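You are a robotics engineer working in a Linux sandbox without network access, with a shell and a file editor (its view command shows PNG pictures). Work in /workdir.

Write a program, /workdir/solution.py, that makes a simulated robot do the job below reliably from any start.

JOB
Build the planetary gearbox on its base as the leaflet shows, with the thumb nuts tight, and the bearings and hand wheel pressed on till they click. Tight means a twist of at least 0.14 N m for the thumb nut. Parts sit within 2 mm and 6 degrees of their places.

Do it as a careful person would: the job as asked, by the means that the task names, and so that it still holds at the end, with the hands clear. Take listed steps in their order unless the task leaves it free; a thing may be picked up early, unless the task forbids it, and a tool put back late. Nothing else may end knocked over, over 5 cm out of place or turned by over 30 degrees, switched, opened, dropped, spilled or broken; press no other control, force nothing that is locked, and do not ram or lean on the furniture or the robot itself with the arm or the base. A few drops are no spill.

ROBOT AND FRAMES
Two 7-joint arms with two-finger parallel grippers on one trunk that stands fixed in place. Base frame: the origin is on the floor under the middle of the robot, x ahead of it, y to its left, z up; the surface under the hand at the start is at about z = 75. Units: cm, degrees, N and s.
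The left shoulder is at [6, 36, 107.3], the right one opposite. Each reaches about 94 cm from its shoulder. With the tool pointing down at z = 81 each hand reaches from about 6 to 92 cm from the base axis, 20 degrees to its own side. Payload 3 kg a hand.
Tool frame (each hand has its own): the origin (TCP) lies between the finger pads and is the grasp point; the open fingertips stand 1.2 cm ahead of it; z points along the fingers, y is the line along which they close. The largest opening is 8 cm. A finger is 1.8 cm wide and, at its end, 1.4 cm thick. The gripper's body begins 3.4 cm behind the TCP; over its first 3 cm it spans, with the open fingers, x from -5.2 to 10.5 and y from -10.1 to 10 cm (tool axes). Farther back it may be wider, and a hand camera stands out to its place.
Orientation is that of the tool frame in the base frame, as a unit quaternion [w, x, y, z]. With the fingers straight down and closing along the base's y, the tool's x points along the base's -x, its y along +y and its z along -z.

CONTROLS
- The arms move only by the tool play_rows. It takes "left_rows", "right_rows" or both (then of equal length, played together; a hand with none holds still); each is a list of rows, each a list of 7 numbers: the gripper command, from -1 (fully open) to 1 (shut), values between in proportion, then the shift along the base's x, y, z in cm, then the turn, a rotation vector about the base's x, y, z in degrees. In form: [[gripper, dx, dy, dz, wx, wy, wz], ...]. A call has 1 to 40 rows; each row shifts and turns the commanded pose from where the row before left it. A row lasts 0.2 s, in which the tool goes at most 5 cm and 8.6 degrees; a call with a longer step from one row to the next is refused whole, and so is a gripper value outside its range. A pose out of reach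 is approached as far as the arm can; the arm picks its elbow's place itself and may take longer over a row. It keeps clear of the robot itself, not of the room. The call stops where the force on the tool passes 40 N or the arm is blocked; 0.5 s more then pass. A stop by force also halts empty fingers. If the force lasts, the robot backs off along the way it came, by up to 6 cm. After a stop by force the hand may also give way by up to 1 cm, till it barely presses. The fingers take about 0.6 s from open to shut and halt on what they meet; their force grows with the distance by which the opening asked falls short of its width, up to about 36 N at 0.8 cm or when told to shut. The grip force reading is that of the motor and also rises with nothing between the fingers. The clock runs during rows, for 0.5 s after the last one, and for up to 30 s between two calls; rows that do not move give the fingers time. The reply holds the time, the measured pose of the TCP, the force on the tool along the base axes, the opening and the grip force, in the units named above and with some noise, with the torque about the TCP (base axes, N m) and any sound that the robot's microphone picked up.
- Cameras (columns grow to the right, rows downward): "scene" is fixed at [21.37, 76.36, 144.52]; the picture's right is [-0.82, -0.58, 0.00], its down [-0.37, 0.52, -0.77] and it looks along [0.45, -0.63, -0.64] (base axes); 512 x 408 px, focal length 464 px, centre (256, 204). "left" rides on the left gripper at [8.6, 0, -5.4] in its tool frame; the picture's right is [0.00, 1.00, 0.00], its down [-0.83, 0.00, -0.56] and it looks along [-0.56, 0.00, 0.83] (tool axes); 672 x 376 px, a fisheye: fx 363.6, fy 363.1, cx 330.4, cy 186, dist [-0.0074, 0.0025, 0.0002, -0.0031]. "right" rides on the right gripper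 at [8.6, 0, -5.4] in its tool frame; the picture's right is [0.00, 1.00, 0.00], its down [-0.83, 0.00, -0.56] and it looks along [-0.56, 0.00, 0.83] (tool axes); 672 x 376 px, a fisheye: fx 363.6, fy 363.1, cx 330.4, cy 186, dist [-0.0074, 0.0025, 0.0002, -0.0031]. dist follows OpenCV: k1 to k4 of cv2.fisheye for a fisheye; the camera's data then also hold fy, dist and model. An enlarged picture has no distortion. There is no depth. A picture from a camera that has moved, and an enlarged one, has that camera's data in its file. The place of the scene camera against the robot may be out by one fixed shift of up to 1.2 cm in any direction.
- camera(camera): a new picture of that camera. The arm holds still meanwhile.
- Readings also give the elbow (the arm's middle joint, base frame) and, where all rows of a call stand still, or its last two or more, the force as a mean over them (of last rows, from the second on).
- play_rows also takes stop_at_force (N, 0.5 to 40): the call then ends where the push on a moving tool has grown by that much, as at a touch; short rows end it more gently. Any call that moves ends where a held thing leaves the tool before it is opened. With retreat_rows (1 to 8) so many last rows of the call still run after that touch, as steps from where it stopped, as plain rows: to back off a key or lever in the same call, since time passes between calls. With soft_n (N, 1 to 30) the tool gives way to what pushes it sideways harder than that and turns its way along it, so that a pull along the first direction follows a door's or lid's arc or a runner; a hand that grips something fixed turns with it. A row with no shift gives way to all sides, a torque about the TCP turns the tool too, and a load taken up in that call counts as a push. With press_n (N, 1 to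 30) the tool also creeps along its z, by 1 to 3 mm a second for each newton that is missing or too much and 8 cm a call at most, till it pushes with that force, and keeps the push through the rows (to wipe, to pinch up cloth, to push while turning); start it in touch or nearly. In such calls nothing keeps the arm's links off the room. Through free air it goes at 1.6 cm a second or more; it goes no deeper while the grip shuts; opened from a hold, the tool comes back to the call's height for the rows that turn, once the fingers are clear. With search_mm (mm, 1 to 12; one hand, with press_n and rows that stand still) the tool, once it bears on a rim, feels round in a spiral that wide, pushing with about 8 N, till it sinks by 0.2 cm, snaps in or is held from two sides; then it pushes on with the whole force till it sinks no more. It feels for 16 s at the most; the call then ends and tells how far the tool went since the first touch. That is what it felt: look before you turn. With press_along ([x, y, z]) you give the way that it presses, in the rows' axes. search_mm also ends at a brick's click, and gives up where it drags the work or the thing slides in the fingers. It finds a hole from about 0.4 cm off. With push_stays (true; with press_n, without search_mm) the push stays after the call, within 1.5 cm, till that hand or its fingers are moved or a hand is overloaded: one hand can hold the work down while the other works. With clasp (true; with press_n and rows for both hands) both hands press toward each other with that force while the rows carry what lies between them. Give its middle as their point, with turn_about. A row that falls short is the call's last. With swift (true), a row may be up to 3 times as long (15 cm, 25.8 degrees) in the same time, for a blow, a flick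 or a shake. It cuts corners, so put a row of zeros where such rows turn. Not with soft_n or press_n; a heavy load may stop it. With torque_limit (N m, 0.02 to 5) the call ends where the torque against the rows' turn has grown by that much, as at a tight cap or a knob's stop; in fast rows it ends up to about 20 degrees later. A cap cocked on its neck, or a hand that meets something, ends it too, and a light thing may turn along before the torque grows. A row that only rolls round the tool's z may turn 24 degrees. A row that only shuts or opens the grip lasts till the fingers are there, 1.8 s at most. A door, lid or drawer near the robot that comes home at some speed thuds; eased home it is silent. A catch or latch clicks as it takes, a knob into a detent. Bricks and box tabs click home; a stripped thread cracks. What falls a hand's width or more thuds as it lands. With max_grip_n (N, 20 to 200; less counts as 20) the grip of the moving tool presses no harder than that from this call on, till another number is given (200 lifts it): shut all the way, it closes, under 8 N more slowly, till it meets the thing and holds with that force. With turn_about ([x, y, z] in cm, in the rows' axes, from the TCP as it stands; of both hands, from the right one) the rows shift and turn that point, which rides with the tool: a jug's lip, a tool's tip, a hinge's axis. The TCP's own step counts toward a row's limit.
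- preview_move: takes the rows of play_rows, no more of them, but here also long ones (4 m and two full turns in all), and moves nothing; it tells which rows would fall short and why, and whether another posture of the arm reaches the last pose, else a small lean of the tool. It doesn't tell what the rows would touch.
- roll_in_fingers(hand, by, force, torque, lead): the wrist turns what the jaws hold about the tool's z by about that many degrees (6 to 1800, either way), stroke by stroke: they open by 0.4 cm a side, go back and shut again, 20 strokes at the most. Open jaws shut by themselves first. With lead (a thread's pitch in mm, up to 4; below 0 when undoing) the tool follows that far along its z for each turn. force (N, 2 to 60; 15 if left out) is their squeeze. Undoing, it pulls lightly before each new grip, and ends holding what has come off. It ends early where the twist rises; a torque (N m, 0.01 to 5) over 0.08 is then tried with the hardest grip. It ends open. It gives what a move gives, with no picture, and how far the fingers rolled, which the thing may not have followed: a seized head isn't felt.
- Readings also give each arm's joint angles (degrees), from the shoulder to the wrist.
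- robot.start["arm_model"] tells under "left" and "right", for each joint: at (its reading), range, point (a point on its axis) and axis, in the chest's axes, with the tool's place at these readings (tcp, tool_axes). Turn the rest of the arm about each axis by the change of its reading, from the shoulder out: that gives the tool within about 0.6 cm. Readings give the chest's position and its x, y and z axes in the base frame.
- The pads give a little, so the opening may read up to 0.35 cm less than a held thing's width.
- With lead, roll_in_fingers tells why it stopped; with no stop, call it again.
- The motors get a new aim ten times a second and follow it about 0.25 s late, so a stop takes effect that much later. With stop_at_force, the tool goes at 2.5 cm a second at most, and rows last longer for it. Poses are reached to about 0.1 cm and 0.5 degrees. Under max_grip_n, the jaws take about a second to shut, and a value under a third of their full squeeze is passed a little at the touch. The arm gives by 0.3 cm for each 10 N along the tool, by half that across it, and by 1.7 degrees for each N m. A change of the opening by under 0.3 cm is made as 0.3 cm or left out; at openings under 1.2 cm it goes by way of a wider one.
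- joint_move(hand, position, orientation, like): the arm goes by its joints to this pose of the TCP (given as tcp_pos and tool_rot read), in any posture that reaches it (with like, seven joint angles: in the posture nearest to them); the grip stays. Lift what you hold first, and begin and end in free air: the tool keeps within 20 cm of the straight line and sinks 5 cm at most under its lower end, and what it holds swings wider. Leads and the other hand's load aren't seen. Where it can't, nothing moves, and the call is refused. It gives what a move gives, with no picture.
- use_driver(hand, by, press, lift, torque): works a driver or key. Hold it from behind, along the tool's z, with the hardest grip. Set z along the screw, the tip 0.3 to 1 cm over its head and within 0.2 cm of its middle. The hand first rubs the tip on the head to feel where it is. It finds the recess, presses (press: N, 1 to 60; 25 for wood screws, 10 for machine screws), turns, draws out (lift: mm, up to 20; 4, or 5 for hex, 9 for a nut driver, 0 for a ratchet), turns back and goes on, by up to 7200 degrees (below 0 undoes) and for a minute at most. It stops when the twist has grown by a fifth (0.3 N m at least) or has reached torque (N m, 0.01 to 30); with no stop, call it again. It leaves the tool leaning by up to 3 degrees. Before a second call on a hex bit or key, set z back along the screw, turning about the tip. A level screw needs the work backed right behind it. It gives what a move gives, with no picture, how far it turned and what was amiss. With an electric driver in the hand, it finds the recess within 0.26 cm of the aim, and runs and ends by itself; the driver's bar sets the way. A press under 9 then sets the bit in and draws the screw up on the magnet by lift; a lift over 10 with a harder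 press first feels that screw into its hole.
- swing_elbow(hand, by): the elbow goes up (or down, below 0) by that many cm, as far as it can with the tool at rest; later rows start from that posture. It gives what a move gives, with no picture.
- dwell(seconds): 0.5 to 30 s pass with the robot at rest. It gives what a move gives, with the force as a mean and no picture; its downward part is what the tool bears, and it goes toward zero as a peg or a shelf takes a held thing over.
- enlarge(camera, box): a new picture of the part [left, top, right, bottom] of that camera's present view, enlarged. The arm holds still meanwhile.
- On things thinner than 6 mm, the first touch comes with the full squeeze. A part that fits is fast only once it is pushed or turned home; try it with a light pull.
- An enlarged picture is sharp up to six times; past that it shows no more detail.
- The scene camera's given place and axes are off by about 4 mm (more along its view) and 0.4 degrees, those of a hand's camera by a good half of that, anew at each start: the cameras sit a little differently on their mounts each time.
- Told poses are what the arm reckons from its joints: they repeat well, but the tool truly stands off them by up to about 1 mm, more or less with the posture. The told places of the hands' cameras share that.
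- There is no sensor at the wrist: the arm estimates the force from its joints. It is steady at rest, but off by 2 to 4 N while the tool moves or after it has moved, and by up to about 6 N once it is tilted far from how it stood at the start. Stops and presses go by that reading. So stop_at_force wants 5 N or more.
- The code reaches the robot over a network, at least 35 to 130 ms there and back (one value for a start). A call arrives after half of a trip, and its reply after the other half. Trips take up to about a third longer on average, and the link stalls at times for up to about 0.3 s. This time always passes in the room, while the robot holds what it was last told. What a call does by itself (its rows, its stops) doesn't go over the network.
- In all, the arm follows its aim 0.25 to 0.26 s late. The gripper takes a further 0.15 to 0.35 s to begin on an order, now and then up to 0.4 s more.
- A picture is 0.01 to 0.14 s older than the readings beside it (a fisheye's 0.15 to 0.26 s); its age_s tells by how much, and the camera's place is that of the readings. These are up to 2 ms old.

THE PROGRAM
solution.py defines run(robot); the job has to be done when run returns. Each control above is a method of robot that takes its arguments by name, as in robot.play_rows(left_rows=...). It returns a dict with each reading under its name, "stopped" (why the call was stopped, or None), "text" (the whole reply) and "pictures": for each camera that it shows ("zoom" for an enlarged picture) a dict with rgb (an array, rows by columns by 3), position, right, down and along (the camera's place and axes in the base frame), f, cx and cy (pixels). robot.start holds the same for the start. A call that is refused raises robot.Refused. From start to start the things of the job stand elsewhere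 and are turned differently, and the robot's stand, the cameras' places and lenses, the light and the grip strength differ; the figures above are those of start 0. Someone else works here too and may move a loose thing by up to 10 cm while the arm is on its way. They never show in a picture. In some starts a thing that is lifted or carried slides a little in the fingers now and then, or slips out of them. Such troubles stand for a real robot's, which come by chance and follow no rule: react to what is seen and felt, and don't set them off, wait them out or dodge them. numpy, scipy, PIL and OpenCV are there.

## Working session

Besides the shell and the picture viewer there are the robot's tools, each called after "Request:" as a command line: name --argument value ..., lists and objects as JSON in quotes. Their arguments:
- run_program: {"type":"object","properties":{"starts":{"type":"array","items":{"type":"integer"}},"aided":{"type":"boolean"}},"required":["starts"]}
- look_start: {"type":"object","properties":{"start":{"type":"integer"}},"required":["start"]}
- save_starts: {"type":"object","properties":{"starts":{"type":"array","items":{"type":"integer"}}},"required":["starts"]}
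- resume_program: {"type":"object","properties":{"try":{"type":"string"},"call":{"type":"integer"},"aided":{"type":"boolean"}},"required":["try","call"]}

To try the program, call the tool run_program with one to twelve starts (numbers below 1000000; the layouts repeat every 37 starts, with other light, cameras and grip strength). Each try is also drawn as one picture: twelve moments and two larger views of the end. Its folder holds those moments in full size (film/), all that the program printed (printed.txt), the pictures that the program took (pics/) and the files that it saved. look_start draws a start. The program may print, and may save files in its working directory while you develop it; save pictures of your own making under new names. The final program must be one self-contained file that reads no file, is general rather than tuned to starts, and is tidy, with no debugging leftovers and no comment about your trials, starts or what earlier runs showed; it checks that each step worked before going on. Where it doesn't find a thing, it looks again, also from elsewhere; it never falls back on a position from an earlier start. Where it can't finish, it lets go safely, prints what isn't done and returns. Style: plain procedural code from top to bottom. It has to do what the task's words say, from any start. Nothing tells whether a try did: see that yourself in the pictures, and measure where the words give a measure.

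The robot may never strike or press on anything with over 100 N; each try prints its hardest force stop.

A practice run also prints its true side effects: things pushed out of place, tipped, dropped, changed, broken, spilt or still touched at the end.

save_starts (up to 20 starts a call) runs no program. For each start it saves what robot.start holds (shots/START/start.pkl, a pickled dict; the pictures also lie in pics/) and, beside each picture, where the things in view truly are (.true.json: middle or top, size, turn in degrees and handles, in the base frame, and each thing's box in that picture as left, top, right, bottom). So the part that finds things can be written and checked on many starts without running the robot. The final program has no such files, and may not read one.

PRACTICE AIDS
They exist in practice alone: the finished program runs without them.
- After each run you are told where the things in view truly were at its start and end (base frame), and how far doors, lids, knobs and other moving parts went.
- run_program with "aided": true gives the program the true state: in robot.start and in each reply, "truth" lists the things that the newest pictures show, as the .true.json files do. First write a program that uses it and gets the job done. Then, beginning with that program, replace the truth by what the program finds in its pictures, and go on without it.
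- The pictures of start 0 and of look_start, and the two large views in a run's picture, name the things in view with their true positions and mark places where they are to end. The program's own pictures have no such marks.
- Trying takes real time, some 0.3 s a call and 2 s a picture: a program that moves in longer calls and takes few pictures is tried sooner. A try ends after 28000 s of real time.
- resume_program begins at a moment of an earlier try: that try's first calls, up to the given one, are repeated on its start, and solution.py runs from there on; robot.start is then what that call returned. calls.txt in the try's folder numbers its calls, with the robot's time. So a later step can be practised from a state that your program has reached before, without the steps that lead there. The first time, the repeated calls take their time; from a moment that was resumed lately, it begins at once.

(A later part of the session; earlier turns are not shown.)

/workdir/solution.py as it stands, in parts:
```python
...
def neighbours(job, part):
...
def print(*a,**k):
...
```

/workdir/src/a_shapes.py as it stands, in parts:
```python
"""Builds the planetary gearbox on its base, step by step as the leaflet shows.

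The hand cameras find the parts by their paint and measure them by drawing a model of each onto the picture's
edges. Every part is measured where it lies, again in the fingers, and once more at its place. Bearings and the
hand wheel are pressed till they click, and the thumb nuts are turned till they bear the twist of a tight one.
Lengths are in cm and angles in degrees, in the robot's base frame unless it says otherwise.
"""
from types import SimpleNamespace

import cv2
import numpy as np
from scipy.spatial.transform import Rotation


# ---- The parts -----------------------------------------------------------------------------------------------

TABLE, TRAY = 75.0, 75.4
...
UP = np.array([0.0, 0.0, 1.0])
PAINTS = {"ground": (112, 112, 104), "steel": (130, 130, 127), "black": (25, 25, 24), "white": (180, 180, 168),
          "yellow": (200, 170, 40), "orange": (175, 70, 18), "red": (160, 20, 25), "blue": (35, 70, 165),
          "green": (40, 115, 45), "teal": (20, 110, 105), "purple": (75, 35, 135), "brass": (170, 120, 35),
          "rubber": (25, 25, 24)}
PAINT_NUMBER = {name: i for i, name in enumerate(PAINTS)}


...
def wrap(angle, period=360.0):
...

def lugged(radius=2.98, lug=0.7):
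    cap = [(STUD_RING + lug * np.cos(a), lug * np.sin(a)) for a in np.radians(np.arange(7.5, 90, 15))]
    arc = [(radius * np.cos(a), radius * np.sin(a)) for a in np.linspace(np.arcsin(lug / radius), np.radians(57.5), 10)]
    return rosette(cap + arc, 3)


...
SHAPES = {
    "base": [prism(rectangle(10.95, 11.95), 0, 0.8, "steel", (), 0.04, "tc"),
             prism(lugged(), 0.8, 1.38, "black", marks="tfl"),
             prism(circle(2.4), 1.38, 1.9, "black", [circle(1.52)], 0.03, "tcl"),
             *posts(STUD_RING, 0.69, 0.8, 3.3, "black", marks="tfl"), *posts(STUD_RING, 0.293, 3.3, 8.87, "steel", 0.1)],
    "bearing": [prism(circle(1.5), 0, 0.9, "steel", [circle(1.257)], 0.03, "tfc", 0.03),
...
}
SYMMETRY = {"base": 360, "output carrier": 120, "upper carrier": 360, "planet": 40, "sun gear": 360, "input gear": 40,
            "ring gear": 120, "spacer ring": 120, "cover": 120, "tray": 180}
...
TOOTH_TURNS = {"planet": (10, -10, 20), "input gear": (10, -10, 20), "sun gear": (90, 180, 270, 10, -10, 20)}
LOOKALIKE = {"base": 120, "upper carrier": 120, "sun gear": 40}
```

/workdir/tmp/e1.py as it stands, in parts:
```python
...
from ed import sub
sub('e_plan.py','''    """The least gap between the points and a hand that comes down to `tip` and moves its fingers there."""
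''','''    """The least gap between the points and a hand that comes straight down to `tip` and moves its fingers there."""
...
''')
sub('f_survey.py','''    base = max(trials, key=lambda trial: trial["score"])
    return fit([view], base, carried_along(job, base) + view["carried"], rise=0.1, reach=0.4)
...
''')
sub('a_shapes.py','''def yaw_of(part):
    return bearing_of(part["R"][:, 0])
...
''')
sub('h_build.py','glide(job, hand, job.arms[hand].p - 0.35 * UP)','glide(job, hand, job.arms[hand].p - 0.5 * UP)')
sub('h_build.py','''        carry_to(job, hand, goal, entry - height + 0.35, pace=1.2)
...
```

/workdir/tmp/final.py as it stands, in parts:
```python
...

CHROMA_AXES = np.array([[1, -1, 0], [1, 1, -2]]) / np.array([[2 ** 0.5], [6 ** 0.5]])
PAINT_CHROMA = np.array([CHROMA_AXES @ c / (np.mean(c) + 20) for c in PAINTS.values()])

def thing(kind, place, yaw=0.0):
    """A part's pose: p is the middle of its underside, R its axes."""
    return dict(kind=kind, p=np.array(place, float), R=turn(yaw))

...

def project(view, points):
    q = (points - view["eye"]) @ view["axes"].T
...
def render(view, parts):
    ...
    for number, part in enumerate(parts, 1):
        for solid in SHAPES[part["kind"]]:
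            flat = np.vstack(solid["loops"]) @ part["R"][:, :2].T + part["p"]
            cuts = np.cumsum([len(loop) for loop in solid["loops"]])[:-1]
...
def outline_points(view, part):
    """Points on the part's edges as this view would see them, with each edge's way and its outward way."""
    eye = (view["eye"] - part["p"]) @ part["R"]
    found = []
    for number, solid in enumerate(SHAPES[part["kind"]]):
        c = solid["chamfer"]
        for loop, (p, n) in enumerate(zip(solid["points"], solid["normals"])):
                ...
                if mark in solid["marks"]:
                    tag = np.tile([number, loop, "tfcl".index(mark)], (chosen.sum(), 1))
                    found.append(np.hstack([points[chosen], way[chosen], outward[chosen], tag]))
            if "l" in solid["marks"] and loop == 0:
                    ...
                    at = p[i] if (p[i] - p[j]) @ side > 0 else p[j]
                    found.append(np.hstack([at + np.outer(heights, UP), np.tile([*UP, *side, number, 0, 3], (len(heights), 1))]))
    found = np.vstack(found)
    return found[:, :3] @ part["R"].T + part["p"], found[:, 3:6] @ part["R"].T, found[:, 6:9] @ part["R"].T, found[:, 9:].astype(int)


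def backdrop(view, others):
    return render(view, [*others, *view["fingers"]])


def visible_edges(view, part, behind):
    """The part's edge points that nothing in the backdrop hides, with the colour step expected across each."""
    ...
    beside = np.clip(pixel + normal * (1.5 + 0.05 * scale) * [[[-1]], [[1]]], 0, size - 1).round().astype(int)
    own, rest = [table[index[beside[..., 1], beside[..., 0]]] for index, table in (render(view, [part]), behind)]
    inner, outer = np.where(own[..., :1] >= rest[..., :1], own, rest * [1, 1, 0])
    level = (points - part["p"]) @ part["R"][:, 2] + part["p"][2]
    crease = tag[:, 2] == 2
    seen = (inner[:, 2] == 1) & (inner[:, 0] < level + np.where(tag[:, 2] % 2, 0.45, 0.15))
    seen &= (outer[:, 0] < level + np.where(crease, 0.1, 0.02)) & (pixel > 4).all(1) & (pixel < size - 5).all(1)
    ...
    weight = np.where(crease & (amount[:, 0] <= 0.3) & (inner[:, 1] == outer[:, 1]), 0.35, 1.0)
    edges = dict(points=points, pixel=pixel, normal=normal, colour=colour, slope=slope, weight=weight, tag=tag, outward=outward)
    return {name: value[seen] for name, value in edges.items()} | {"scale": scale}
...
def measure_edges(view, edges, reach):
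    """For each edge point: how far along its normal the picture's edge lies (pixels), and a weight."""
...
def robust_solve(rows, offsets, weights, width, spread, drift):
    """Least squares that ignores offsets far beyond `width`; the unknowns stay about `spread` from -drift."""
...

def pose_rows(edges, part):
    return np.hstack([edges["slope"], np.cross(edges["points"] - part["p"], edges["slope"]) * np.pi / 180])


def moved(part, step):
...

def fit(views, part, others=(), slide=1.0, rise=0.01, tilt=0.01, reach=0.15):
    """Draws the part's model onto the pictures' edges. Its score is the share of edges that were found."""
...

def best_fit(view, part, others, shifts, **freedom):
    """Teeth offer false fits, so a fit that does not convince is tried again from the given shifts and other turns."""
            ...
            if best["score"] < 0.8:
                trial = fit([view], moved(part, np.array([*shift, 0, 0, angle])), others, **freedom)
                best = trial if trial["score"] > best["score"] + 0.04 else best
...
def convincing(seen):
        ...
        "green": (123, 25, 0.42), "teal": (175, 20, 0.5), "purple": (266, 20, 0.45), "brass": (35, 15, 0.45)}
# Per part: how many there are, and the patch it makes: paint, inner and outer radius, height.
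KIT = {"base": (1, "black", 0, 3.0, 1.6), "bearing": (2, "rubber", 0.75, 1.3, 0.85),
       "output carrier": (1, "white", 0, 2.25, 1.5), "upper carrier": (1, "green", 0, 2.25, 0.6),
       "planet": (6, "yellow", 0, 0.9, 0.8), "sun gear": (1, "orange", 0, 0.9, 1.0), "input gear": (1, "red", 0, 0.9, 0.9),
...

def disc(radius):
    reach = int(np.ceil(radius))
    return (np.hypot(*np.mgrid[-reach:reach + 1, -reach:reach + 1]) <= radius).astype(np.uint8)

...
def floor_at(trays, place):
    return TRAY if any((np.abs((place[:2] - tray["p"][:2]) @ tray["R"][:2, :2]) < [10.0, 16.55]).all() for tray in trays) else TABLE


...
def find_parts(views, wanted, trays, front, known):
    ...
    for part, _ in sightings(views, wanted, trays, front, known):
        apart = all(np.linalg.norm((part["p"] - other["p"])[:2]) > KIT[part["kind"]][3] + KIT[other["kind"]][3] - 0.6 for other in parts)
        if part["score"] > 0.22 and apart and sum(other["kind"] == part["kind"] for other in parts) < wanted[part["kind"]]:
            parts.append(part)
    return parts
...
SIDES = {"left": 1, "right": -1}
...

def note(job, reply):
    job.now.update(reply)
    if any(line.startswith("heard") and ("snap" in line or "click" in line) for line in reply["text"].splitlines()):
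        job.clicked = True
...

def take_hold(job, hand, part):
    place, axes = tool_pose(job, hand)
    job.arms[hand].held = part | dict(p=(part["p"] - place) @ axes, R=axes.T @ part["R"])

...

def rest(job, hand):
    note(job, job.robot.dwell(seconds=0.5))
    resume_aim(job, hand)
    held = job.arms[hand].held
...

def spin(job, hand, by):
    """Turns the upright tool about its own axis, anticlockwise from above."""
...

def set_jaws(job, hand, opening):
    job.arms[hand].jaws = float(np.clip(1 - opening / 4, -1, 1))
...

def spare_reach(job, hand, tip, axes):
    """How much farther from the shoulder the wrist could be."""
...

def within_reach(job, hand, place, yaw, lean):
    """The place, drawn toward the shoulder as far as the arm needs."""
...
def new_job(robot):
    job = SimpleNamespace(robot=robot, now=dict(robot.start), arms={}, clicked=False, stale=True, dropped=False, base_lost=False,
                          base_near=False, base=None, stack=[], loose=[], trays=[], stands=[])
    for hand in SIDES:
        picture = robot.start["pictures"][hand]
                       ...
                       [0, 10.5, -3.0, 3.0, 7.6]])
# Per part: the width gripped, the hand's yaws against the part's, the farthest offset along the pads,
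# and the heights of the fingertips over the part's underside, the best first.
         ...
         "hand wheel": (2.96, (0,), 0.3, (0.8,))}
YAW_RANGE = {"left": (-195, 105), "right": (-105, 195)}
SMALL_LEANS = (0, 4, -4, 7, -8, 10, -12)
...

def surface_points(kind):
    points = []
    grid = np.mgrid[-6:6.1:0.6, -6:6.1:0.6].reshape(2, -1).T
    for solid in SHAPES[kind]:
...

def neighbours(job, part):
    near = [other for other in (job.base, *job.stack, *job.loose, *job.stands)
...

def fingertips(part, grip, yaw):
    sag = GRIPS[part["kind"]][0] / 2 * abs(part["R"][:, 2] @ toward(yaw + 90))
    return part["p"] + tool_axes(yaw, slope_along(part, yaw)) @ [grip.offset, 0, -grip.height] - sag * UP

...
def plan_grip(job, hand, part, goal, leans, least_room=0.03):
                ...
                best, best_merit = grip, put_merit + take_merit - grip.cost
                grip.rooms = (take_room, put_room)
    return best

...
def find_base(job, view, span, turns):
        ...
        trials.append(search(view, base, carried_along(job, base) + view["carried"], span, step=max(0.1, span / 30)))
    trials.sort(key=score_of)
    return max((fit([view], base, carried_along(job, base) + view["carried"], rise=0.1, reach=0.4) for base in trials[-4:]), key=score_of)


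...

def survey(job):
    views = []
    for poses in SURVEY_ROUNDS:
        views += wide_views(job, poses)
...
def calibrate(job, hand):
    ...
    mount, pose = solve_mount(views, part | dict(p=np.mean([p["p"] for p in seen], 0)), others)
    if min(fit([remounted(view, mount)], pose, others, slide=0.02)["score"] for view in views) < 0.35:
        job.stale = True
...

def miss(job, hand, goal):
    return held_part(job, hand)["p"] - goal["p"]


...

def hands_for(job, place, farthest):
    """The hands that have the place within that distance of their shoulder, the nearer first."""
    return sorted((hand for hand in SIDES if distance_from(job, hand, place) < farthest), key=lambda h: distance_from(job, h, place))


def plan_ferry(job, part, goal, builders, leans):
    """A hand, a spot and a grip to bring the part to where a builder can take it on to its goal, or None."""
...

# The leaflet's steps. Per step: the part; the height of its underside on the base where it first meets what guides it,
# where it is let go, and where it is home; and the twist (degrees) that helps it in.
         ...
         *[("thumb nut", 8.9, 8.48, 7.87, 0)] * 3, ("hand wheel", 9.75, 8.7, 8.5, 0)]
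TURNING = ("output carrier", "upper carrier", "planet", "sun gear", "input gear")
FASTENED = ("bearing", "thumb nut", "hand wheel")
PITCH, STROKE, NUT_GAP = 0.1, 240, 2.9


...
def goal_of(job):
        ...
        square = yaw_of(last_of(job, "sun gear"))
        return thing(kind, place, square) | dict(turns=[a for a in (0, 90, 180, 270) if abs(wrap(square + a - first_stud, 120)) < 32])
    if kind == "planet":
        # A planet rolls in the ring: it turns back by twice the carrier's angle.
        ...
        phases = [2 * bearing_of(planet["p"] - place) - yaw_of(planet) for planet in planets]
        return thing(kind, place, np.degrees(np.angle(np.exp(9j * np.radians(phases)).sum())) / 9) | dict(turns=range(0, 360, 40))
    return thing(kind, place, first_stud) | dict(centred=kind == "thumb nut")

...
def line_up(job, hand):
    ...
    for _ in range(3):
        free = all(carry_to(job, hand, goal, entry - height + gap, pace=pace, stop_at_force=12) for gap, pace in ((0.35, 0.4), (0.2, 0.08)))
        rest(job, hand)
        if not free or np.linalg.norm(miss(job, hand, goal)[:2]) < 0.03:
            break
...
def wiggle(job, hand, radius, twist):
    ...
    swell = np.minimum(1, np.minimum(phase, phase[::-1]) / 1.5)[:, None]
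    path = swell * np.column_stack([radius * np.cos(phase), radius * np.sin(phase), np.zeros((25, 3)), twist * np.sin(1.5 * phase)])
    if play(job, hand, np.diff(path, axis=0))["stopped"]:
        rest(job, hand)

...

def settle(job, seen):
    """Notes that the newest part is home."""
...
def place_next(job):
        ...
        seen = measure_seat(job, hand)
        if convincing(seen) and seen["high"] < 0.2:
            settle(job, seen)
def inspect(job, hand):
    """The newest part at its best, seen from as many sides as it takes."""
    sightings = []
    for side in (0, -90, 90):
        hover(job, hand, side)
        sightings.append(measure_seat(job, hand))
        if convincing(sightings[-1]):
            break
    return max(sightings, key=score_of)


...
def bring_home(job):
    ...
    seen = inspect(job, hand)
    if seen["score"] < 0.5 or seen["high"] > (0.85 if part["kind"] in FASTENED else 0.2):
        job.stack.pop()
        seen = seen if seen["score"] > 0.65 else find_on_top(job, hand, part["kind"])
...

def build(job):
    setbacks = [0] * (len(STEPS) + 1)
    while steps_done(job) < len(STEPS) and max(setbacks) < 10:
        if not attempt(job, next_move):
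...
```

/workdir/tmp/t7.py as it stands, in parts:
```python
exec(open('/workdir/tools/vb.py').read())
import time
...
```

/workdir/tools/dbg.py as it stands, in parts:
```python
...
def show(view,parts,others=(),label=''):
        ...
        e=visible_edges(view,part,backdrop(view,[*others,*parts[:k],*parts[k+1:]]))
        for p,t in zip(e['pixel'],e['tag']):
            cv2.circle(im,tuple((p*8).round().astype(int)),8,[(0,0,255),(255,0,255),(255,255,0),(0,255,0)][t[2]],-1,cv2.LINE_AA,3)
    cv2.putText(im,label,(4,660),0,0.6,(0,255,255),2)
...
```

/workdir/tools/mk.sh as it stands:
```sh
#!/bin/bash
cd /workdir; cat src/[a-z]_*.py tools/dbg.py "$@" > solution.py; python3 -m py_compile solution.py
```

```bash
cd /workdir && cp tmp/src_030/*.py src/ && head -5 src/b_vision.py && python3 - <<'EOF'
import re
exec(open('tools/ed.py').read())
def rd(f): return open('src/'+f).read()
def wr(f,s): open('src/'+f,'w').write(s)
def cut(f,start,end):
    s=rd(f); i=s.index(start); j=s.index(end,i); wr(f,s[:i]+s[j:]); return s[i:j]
def head(t): return '\n\n# '+('---- '+t+' ').ljust(110,'-')+'\n\n'

# ---- a
sub('a_shapes.py','from types import SimpleNamespace\n','''"""Builds the planetary gearbox on its base, step by step as the leaflet shows.

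The hand cameras find the parts by their paint and measure them by drawing a model of each onto the picture's
edges. Every part is measured where it lies, again in the fingers, and once more at its place. Bearings and the
hand wheel are pressed till they click, and the thumb nuts are turned till they bear the twist of a tight one.
Lengths are in cm and angles in degrees, in the robot's base frame unless it says otherwise.
"""
from types import SimpleNamespace
''')
sub('a_shapes.py','from scipy.spatial.transform import Rotation\n\n','from scipy.spatial.transform import Rotation\n'+head('The parts')[1:])
chroma=cut('b_vision.py','CHROMA_AXES =','\n\ndef thing')
poses=cut('b_vision.py','def thing','def project')
sub('a_shapes.py','PAINT_NUMBER = {name: i for i, name in enumerate(PAINTS)}\n','PAINT_NUMBER = {name: i for i, name in enumerate(PAINTS)}\n'+chroma)
kit=cut('c_detect.py','# Per part: how many there are','\n\ndef disc')
grips=cut('e_plan.py','# Per part: the width gripped','YAW_RANGE =')
steps=cut('h_build.py',"# The leaflet's steps.",'TURNING =')
surf=cut('e_plan.py','def surface_points','def neighbours')
sub('a_shapes.py','''SYMMETRY = {"base": 360''','''# The turn after which a part is the same again; round parts have none.
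SYMMETRY = {"base": 360''')
sub('a_shapes.py','''LOOKALIKE = {"base": 120, "upper carrier": 120, "sun gear": 40}
''','''# The turn after which a part looks much the same, though it is not.
LOOKALIKE = {"base": 120, "upper carrier": 120, "sun gear": 40}
'''+kit+grips+steps)
wr('a_shapes.py',rd('a_shapes.py')+'\n\n'+poses+surf.rstrip('\n')+'\n')
sub('a_shapes.py','def surface_points(kind):\n','def surface_points(kind):\n    """Points spread over the top and sides of a part, in its own frame."""\n')
sub('a_shapes.py','def lugged(radius=2.98, lug=0.7):\n','def lugged(radius=2.98, lug=0.7):\n    """The outline of the housing: a disc with a lug for each stud."""\n')

# ---- b
wr('b_vision.py',head('Measuring a part in a picture')+rd('b_vision.py').lstrip('\n'))
sub('b_vision.py','''    own, rest = [table''','''    own, other = [table''')
sub('b_vision.py','np.where(own[..., :1] >= rest[..., :1], own, rest * [1, 1, 0])','np.where(own[..., :1] >= other[..., :1], own, other * [1, 1, 0])')
sub('b_vision.py','weight=weight, tag=tag, outward=outward)','weight=weight)')
s=rd('b_vision.py'); i=s.index('def fit(views'); j=s.index('def best_fit')
wr('b_vision.py',s[:i]+'''def fit(view, part, others=(), slide=1.0, rise=0.01, tilt=0.01, reach=0.15):
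    """Draws the part's model onto the picture's edges. Its score is the share of edges that were found."""
    drift, behind = np.zeros(6), backdrop(view, others)
    spread = [slide, slide, rise, tilt, tilt, 20 if part["kind"] in SYMMETRY else 0.01]
    for span in (reach, reach * 0.7, 0.08, 0.06, 0.05):
        edges = visible_edges(view, part, behind)
        if len(edges["pixel"]) < 15:
            return part | dict(score=0.0)
        offsets, weights = measure_edges(view, edges, span)
        pixel = 1 / edges["scale"]
        rows, offsets = pose_rows(edges, part) * pixel, offsets * pixel
        step = robust_solve(rows, offsets, weights, max(span / 3, 0.8 * pixel), spread, drift)
        part, drift = moved(part, step), drift + step
    near = np.abs(offsets - rows @ step) < max(0.03, 1.2 * pixel)
    return part | dict(score=float((np.minimum(2 * weights, edges["weight"]) * near).sum() / edges["weight"].sum()))


'''+s[j:])
for f in ('b_vision.py','f_survey.py','h_build.py'):
    wr(f,rd(f).replace('fit([view],','fit(view,').replace('fit([remounted(view, mount)],','fit(remounted(view, mount),'))
sub('b_vision.py','def backdrop(view, others):\n','def backdrop(view, others):\n    """A rendering of all that may hide a part or lie behind it."""\n')
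sub('b_vision.py','def pose_rows(edges, part):\n','def pose_rows(edges, part):\n    """How far each edge point moves in the picture as the part shifts and turns."""\n')
sub('b_vision.py','''                    found.append(np.hstack([at + np.outer(heights, UP), np.tile([*UP, *side, number, 0, 3], (len(heights), 1))]))
    found = np.vstack(found)
    return found[:, :3] @ part["R"].T + part["p"], found[:, 3:6] @ part["R"].T, found[:, 6:9] @ part["R"].T, found[:, 9:].astype(int)
''','''                    found.append(np.hstack([at + np.outer(heights, UP), np.tile([*UP, *side, 3], (len(heights), 1))]))
    points, way, outward, tag = np.hsplit(np.vstack(found), [3, 6, 9])
    return points @ part["R"].T + part["p"], way @ part["R"].T, outward @ part["R"].T, tag[:, 0].astype(int)
''')
sub('b_vision.py','''    for number, solid in enumerate(SHAPES[part["kind"]]):
        c = solid''','''    for solid in SHAPES[part["kind"]]:
        c = solid''')
sub('b_vision.py','''                    tag = np.tile([number, loop, "tfcl".index(mark)], (chosen.sum(), 1))
''','''                    tag = np.full((chosen.sum(), 1), "tfcl".index(mark))
''')
sub('b_vision.py',"with each edge's way and its outward way.","with each edge's way, outward way and mark.")
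sub('b_vision.py','crease = tag[:, 2] == 2','crease = tag == 2')
sub('b_vision.py','np.where(tag[:, 2] % 2,','np.where(tag % 2,')

# ---- c
wr('c_detect.py',head('Finding things in wide pictures')+rd('c_detect.py').lstrip('\n'))
sub('c_detect.py','''    return TRAY if any((np.abs((place[:2] - tray["p"][:2]) @ tray["R"][:2, :2]) < [10.0, 16.55]).all() for tray in trays) else TABLE
''','''    on_tray = any((np.abs((place[:2] - tray["p"][:2]) @ tray["R"][:2, :2]) < [10.0, 16.55]).all() for tray in trays)
    return TRAY if on_tray else TABLE
''')
sub('c_detect.py','''        apart = all(np.linalg.norm((part["p"] - other["p"])[:2]) > KIT[part["kind"]][3] + KIT[other["kind"]][3] - 0.6 for other in parts)
''','''        apart = all(np.linalg.norm((part["p"] - other["p"])[:2]) > KIT[part["kind"]][3] + KIT[other["kind"]][3] - 0.6
                    for other in parts)
''')

# ---- d
wr('d_arm.py',head('Moving the arms')+rd('d_arm.py').lstrip('\n'))
jaws=cut('d_arm.py','def set_jaws','def spare_reach')
sub('d_arm.py','def spin(job',jaws+'def spin(job')
sub('d_arm.py','def note(job, reply):\n','def note(job, reply):\n    """Keeps the newest readings, and whether something has clicked home."""\n')
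sub('d_arm.py','def rest(job, hand):\n','def rest(job, hand):\n    """Lets the arm settle, and checks that what it holds is still between the fingers."""\n')
sub('d_arm.py','def take_hold(job, hand, part):\n','def take_hold(job, hand, part):\n    """Notes the part\'s pose in the tool\'s frame."""\n')
sub('d_arm.py','''    job = SimpleNamespace(robot=robot, now=dict(robot.start), arms={}, clicked=False, stale=True, dropped=False, base_lost=False,
                          base_near=False, base=None, stack=[], loose=[], trays=[], stands=[])
''','''    """All that is known: `stack` has the parts on the base, `loose` those that lie about; `stale` asks for a new survey."""
    job = SimpleNamespace(robot=robot, now=dict(robot.start), arms={}, clicked=False, dropped=False, stale=True,
                          base=None, base_lost=False, base_near=False, stack=[], loose=[], trays=[], stands=[],
                          front=None, bare=None, clutter=None)
''')

# ---- e
wr('e_plan.py',head('Planning a grip')+rd('e_plan.py').lstrip('\n'))
sub('e_plan.py','                grip.rooms = (take_room, put_room)\n','')
sub('e_plan.py','def fingertips(part, grip, yaw):\n','def fingertips(part, grip, yaw):\n    """Where the middle between the fingertips is in this grip."""\n')

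# ---- f
wr('f_survey.py',head('Surveying the table and calibrating the cameras')+rd('f_survey.py').lstrip('\n'))
sub('f_survey.py','''    trials.sort(key=score_of)
    return max((fit(view, base, carried_along(job, base) + view["carried"], rise=0.1, reach=0.4) for base in trials[-4:]), key=score_of)
''','''    likeliest = sorted(trials, key=score_of)[-4:]
    return max((fit(view, base, carried_along(job, base) + view["carried"], rise=0.1, reach=0.4) for base in likeliest),
               key=score_of)
''')
sub('f_survey.py','def survey(job):\n','def survey(job):\n    """Looks over the table, and again from other places if something is missing."""\n')

# ---- g
wr('g_handle.py',head('Taking, carrying and setting down')+rd('g_handle.py').lstrip('\n'))
hf=cut('g_handle.py','def hands_for','def plan_ferry')
sub('d_arm.py','def within_reach(',hf.replace('''    return sorted((hand for hand in SIDES if distance_from(job, hand, place) < farthest), key=lambda h: distance_from(job, h, place))
''','''    distances = {hand: distance_from(job, hand, place) for hand in SIDES}
    return sorted((hand for hand in SIDES if distances[hand] < farthest), key=distances.get)
''')+'def within_reach(')
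sub('g_handle.py','def miss(job, hand, goal):\n','def miss(job, hand, goal):\n    """How far the held part is from its goal."""\n')

# ---- h
wr('h_build.py',head('Building')+rd('h_build.py').lstrip('\n'))
sub('h_build.py','''        return thing(kind, place, square) | dict(turns=[a for a in (0, 90, 180, 270) if abs(wrap(square + a - first_stud, 120)) < 32])
''','''        turns = [angle for angle in (0, 90, 180, 270) if abs(wrap(square + angle - first_stud, 120)) < 32]
        return thing(kind, place, square) | dict(turns=turns)
''')
sub('h_build.py','''        return thing(kind, place, np.degrees(np.angle(np.exp(9j * np.radians(phases)).sum())) / 9) | dict(turns=range(0, 360, 40))
''','''        phase = np.degrees(np.angle(np.exp(9j * np.radians(phases)).sum())) / 9
        return thing(kind, place, phase) | dict(turns=range(0, 360, 40))
''')
sub('h_build.py','''        free = all(carry_to(job, hand, goal, entry - height + gap, pace=pace, stop_at_force=12) for gap, pace in ((0.35, 0.4), (0.2, 0.08)))
''','''        free = all(carry_to(job, hand, goal, entry - height + gap, pace=pace, stop_at_force=12)
                   for gap, pace in ((0.35, 0.4), (0.2, 0.08)))
''')
sub('h_build.py','''    path = swell * np.column_stack([radius * np.cos(phase), radius * np.sin(phase), np.zeros((25, 3)), twist * np.sin(1.5 * phase)])
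''','''    path = swell * np.column_stack([radius * np.cos(phase), radius * np.sin(phase), np.zeros((25, 3)),
                                    twist * np.sin(1.5 * phase)])
''')
sub('h_build.py','''def settle(job, seen):''','''def unmistakable(seen):
    """A carrier's disc looks the same with its pins elsewhere, so more of a carrier has to agree."""
    return convincing(seen) and (seen["score"] > 0.63 or "carrier" not in seen["kind"])


def settle(job, seen):''')
sub('h_build.py','if convincing(seen) and seen["high"] < 0.2:','if unmistakable(seen) and seen["high"] < 0.2:')
sub('h_build.py','''    sightings = []
    for side in (0, -90, 90):
        hover(job, hand, side)
        sightings.append(measure_seat(job, hand))
        if convincing(sightings[-1]):
            break
    return max(sightings, key=score_of)
''','''    looks = []
    for side in (0, -90, 90):
        hover(job, hand, side)
        looks.append(measure_seat(job, hand))
        if unmistakable(looks[-1]):
            break
    return max(looks, key=score_of)
''')
sub('h_build.py','''    if seen["score"] < 0.5 or seen["high"] > (0.85 if part["kind"] in FASTENED else 0.2):
''','''    shows = unmistakable(seen) if "carrier" in part["kind"] else seen["score"] > 0.5
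    if not shows or seen["high"] > (0.85 if part["kind"] in FASTENED else 0.2):
''')
sub('h_build.py','PITCH, STROKE, NUT_GAP = 0.1, 240, 2.9\n',"# The studs' thread, the turn of one stroke on a nut, and the opening between strokes.\nPITCH, STROKE, NUT_GAP = 0.1, 240, 2.9\n")
sub('h_build.py','''def build(job):
''','''def build(job):
    """Works through the steps; after a setback it goes on from how things then stand."""
''')
for f in ('tools/dbg.py','tools/vb.py'):
    s=open(f).read().replace("for p,t in zip(e['pixel'],e['tag']):","for p,t in zip(e['pixel'],e['weight']):").replace("[(0,0,255),(255,0,255),(255,255,0),(0,255,0)][t[2]]","(0,0,255) if t>0.5 else (255,255,0)")
    open(f,'w').write(s)
EOF
cat src/[a-z]_*.py > tmp/final.py; python3 -m py_compile tmp/final.py && sed -n 118,235p tmp/final.py; awk 'length>130 {print FILENAME": "FNR": "length}' src/*.py; grep -n -B3 -A3 "^# ----" tmp/final.py | cut -c1-70
```

```text
CHROMA_AXES = np.array([[1, -1, 0], [1, 1, -2]]) / np.array([[2 ** 0.5], [6 ** 0.5]])
PAINT_CHROMA = np.array([CHROMA_AXES @ c / (np.mean(c) + 20) for c in PAINTS.values()])

    "tray": [prism(rectangle(20.4, 33.5), 0, 1.0, "steel", [rectangle(19.6, 32.7)], marks="t")],
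    "stand": [prism(circle(0.7), 0, 0.9, "steel")],
    "finger": [prism(rectangle(1.9, 1.5, (0, 0.71)), -0.03, 1.9, "black", marks=""),
               prism(rectangle(2.1, 2.2, (0, 1.35)), 1.9, 3.0, "black", marks=""),
               prism(rectangle(2.3, 2.2, (0, 2.1)), 3.0, 4.6, "white", marks="")],
}
# The turn after which a part is the same again; round parts have none.
SYMMETRY = {"base": 360, "output carrier": 120, "upper carrier": 360, "planet": 40, "sun gear": 360, "input gear": 40,
            "ring gear": 120, "spacer ring": 120, "cover": 120, "tray": 180}
# For the gears: the turns from which a fit is tried again.
TOOTH_TURNS = {"planet": (10, -10, 20), "input gear": (10, -10, 20), "sun gear": (90, 180, 270, 10, -10, 20)}
# The turn after which a part looks much the same, though it is not.
LOOKALIKE = {"base": 120, "upper carrier": 120, "sun gear": 40}
# Per part: how many there are, and the patch it makes: paint, inner and outer radius, height.
KIT = {"base": (1, "black", 0, 3.0, 1.6), "bearing": (2, "rubber", 0.75, 1.3, 0.85),
       "output carrier": (1, "white", 0, 2.25, 1.5), "upper carrier": (1, "green", 0, 2.25, 0.6),
       "planet": (6, "yellow", 0, 0.9, 0.8), "sun gear": (1, "orange", 0, 0.9, 1.0), "input gear": (1, "red", 0, 0.9, 0.9),
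       "ring gear": (2, "blue", 2.2, 3.1, 0.7), "spacer ring": (1, "white", 2.5, 3.1, 0.7), "cover": (1, "teal", 0, 3.0, 0.6),
       "thumb nut": (3, "black", 0, 1.1, 0.8), "hand wheel": (1, "purple", 0, 1.5, 1.0)}
# Per part: the width gripped, the hand's yaws against the part's, the farthest offset along the pads,
# and the heights of the fingertips over the part's underside, the best first.
GRIPS = {"bearing": (3.0, (0,), 0.45, (0.1, 0.38)),
         "output carrier": (4.5, range(0, 120, 5), 0.45, (0.75, 1.1)),
         "upper carrier": (4.5, range(0, 360, 10), 0.45, (0.08, 0.4)),
         "planet": (1.86, (10, 30), 0.3, (0.3, 0.55)),
         "sun gear": (0.89, (0, 90, 180, 270), 0.3, (1.45,)),
         "input gear": (0.96, (0, 10, 20, 30), 0.0, (2.4,)),
         "ring gear": (5.96, (0, 60), 0.6, (0.12, 0.3)),
         "spacer ring": (5.96, (0, 60), 0.6, (0.08,)),
         "cover": (5.96, (0, 60), 0.6, (0.08,)),
         "thumb nut": (2.12, (0,), 0.3, (0.5,)),
         "hand wheel": (2.96, (0,), 0.3, (0.8,))}
# The leaflet's steps. Per step: the part; the height of its underside on the base where it first meets what guides it,
# where it is let go, and where it is home; and the twist (degrees) that helps it in.
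STEPS = [("bearing", 1.9, 1.58, 1.37, 0), ("output carrier", 2.3, 1.46, 1.43, 3),
         *[("planet", 4.45, 3.36, 3.33, 3)] * 3, ("ring gear", 8.9, 3.36, 3.35, 0.5), ("sun gear", 4.57, 3.36, 3.34, 6),
         ("upper carrier", 5.65, 4.62, 4.6, 6), ("spacer ring", 8.9, 4.56, 4.55, 0.5),
         *[("planet", 6.72, 5.64, 5.61, 3)] * 3, ("ring gear", 8.9, 5.66, 5.67, 0.5), ("input gear", 6.85, 5.64, 5.6, 6),
         ("cover", 9.75, 6.86, 6.86, 0.5), ("bearing", 9.75, 7.85, 7.36, 0),
         *[("thumb nut", 8.9, 8.48, 7.87, 0)] * 3, ("hand wheel", 9.75, 8.7, 8.5, 0)]


def thing(kind, place, yaw=0.0):
    """A part's pose: p is the middle of its underside, R its axes."""
    return dict(kind=kind, p=np.array(place, float), R=turn(yaw))


def yaw_of(part):
    return bearing_of(part["R"][:, 0])


def slope_along(part, yaw):
    """How steeply the part's underside rises in that direction, in degrees."""
    return float(-np.degrees(np.arcsin(part["R"][:, 2] @ toward(yaw))))


def askew(part):
    return part["R"][2, 2] < np.cos(np.radians(3))


def score_of(part):
    return part["score"]


def surface_points(kind):
    """Points spread over the top and sides of a part, in its own frame."""
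    points = []
    grid = np.mgrid[-6:6.1:0.6, -6:6.1:0.6].reshape(2, -1).T
    for solid in SHAPES[kind]:
        rim = np.vstack([loop[::2] for loop in solid["points"]])
        inside = [point for point in grid
                  if sum(cv2.pointPolygonTest(loop.astype(np.float32), point, False) > 0 for loop in solid["loops"]) == 1]
        points.append(np.pad(np.vstack([rim, *inside]), ((0, 0), (0, 1)), constant_values=solid["top"]))
        for level in np.arange(solid["top"] - 0.7, solid["foot"] + 0.7, -0.7):
            points.append(np.pad(rim, ((0, 0), (0, 1)), constant_values=level))
    return np.vstack(points)


SURFACES = {kind: surface_points(kind) for kind in SHAPES}


def surface_of(part):
    return SURFACES[part["kind"]] @ part["R"].T + part["p"]


def height_of(part):
    return max(solid["top"] for solid in SHAPES[part["kind"]])


def middle_of(part):
    return part["p"] + part["R"][:, 2] * height_of(part) / 2


def radius_of(part):
    return float(np.linalg.norm(surface_of(part) - middle_of(part), axis=1).max())


# ---- Measuring a part in a picture ---------------------------------------------------------------------------

def project(view, points):
    q = (points - view["eye"]) @ view["axes"].T
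    return q[..., :2] / np.maximum(q[..., 2:], 0.5) * view["f"] + view["centre"]


def gradients(view, blur):
    """Gradients of brightness and two colour channels, each relative to the local brightness."""
    if blur not in view["gradients"]:
        rgb = view["rgb"].astype(np.float32)
        level = cv2.GaussianBlur(rgb.mean(2), (0, 0), 4 + blur) + 20
        channels = cv2.GaussianBlur(rgb @ np.vstack([[1 / 3] * 3, CHROMA_AXES]).T.astype(np.float32), (0, 0), blur)
        gain = 2.5 * (blur + 0.7) / 8 / level[..., None]
        view["gradients"][blur] = [cv2.Sobel(channels, cv2.CV_32F, 1 - i, i) * gain for i in (0, 1)]
    return view["gradients"][blur]


def render(view, parts):
    """Per pixel: the height of the nearest surface, its paint, and the number of its part (0: none)."""
    slices = []
11-import numpy as np
12-from scipy.spatial.transform import Rotation
13-
14:# ---- The parts --------------------------------------------------
15-
16-TABLE, TRAY = 75.0, 75.4
17-STUD_RING, PIN_RING = 3.6, 1.62
--
212-    return float(np.linalg.norm(surface_of(part) - middle_of(part)
213-
214-
215:# ---- Measuring a part in a picture -----------------------------
216-
217-def project(view, points):
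218-    q = (points - view["eye"]) @ view["axes"].T
--
435-    return fit(view, match(view, max(trials, key=score_of), others
436-
437-
438:# ---- Finding things in wide pictures ---------------------------
439-
440-CELL = 0.25
441-GRID = np.dstack(np.meshgrid(np.arange(44, 108, CELL), np.arange(-
--
593-    return bare & on_table, np.dstack([GRID, TABLE + np.clip(3 * d
594-
595-
596:# ---- Moving the arms -------------------------------------------
597-
598-DOWN = np.diag([-1.0, 1.0, -1.0])
599-TIP = 1.2
--
817-    return job
818-
819-
820:# ---- Planning a grip -------------------------------------------
821-
822-# Boxes in the tool frame: from x, to x, from y, to y, and how far
823-FINGER_BOXES = np.array([[-0.9, 0.9, 0.0, 1.45, 0.0], [-0.9, 0.9, 
--
944-    return spots
945-
946-
947:# ---- Surveying the table and calibrating the cameras -----------
948-
949-# Where the hands go for wide pictures: x, y to the hand's own sid
950-SURVEY_ROUNDS = [{"left": [(62, 22, 0), (62, 50, 0)], "right": [(6
--
1085-    part.update(pose)
1086-
1087-
1088:# ---- Taking, carrying and setting down ------------------------
1089-
1090-NEARBY = np.array([[0, 0, 0], [0, 1, 0], [0, -1, 0], [1.6, 0, 0],
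1091-
--
1286-    raise Setback(f"no {goal['kind']} is to be had")
1287-
1288-
1289:# ---- Building -------------------------------------------------
1290-
1291-TURNING = ("output carrier", "upper carrier", "planet", "sun gear
1292-FASTENED = ("bearing", "thumb nut", "hand wheel")
```

```bash
cd /workdir && cat > tmp/t8.py <<'EOF'
exec(open('/workdir/tools/vb.py').read())
old={}
exec(''.join(open(f).read() for f in sorted(glob.glob('/workdir/tmp/src_030/[a-z]_*.py'))),old)
for n,l in calls('030_start77','base')[:12]:
    view,job=load('030_start77',n)
    for part,others in ((job.base,job.stack+view['carried']),(job.stack[-1],neighbours(job,job.stack[-1])+view['carried'])):
        a=fit(view,part,others,rise=0.1,reach=0.3); b=old['fit']([view],part,others,rise=0.1,reach=0.3)
        print(n,part['kind'],np.abs(a['p']-b['p']).max().round(6),round(a['score']-b['score'],6),end=' | ')
    print()
overlay(view,[a])
EOF
python3 tmp/t8.py; python3 tools/mock.py 0 14; tools/mk.sh; tail -3 solution.py
```

```text
700 base 0.0 0.0 | 700 ring gear 0.0 0.0 | 
703 base 0.0 0.0 | 703 ring gear 0.0 0.0 | 
706 base 0.0 0.0 | 706 ring gear 0.0 0.0 | 
753 base 0.0 0.0 | 753 planet 0.0 0.0 | 
758 base 0.0 0.0 | 758 planet 0.0 0.0 | 
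792 base 0.0 0.0 | 792 planet 0.0 0.0 | 
797 base 0.0 0.0 | 797 planet 0.0 0.0 | 
823 base 0.0 0.0 | 823 planet 0.0 0.0 | 
828 base 0.0 0.0 | 828 planet 0.0 0.0 | 
854 base 0.0 0.0 | 854 ring gear 0.0 0.0 | 
873 base 0.0 0.0 | 873 ring gear 0.0 0.0 | 
878 base 0.0 0.0 | 878 ring gear 0.0 0.0 | 
The gearbox is built.
0 calls 851 rows 3100 20 s
The gearbox is built.
14 calls 862 rows 3124 21 s
@after('play')
def _(r,job,hand,*a,**k):
    if r['stopped'] or _sys._getframe(2).f_code.co_name in('press_home',): st(job,'play',hand)
```

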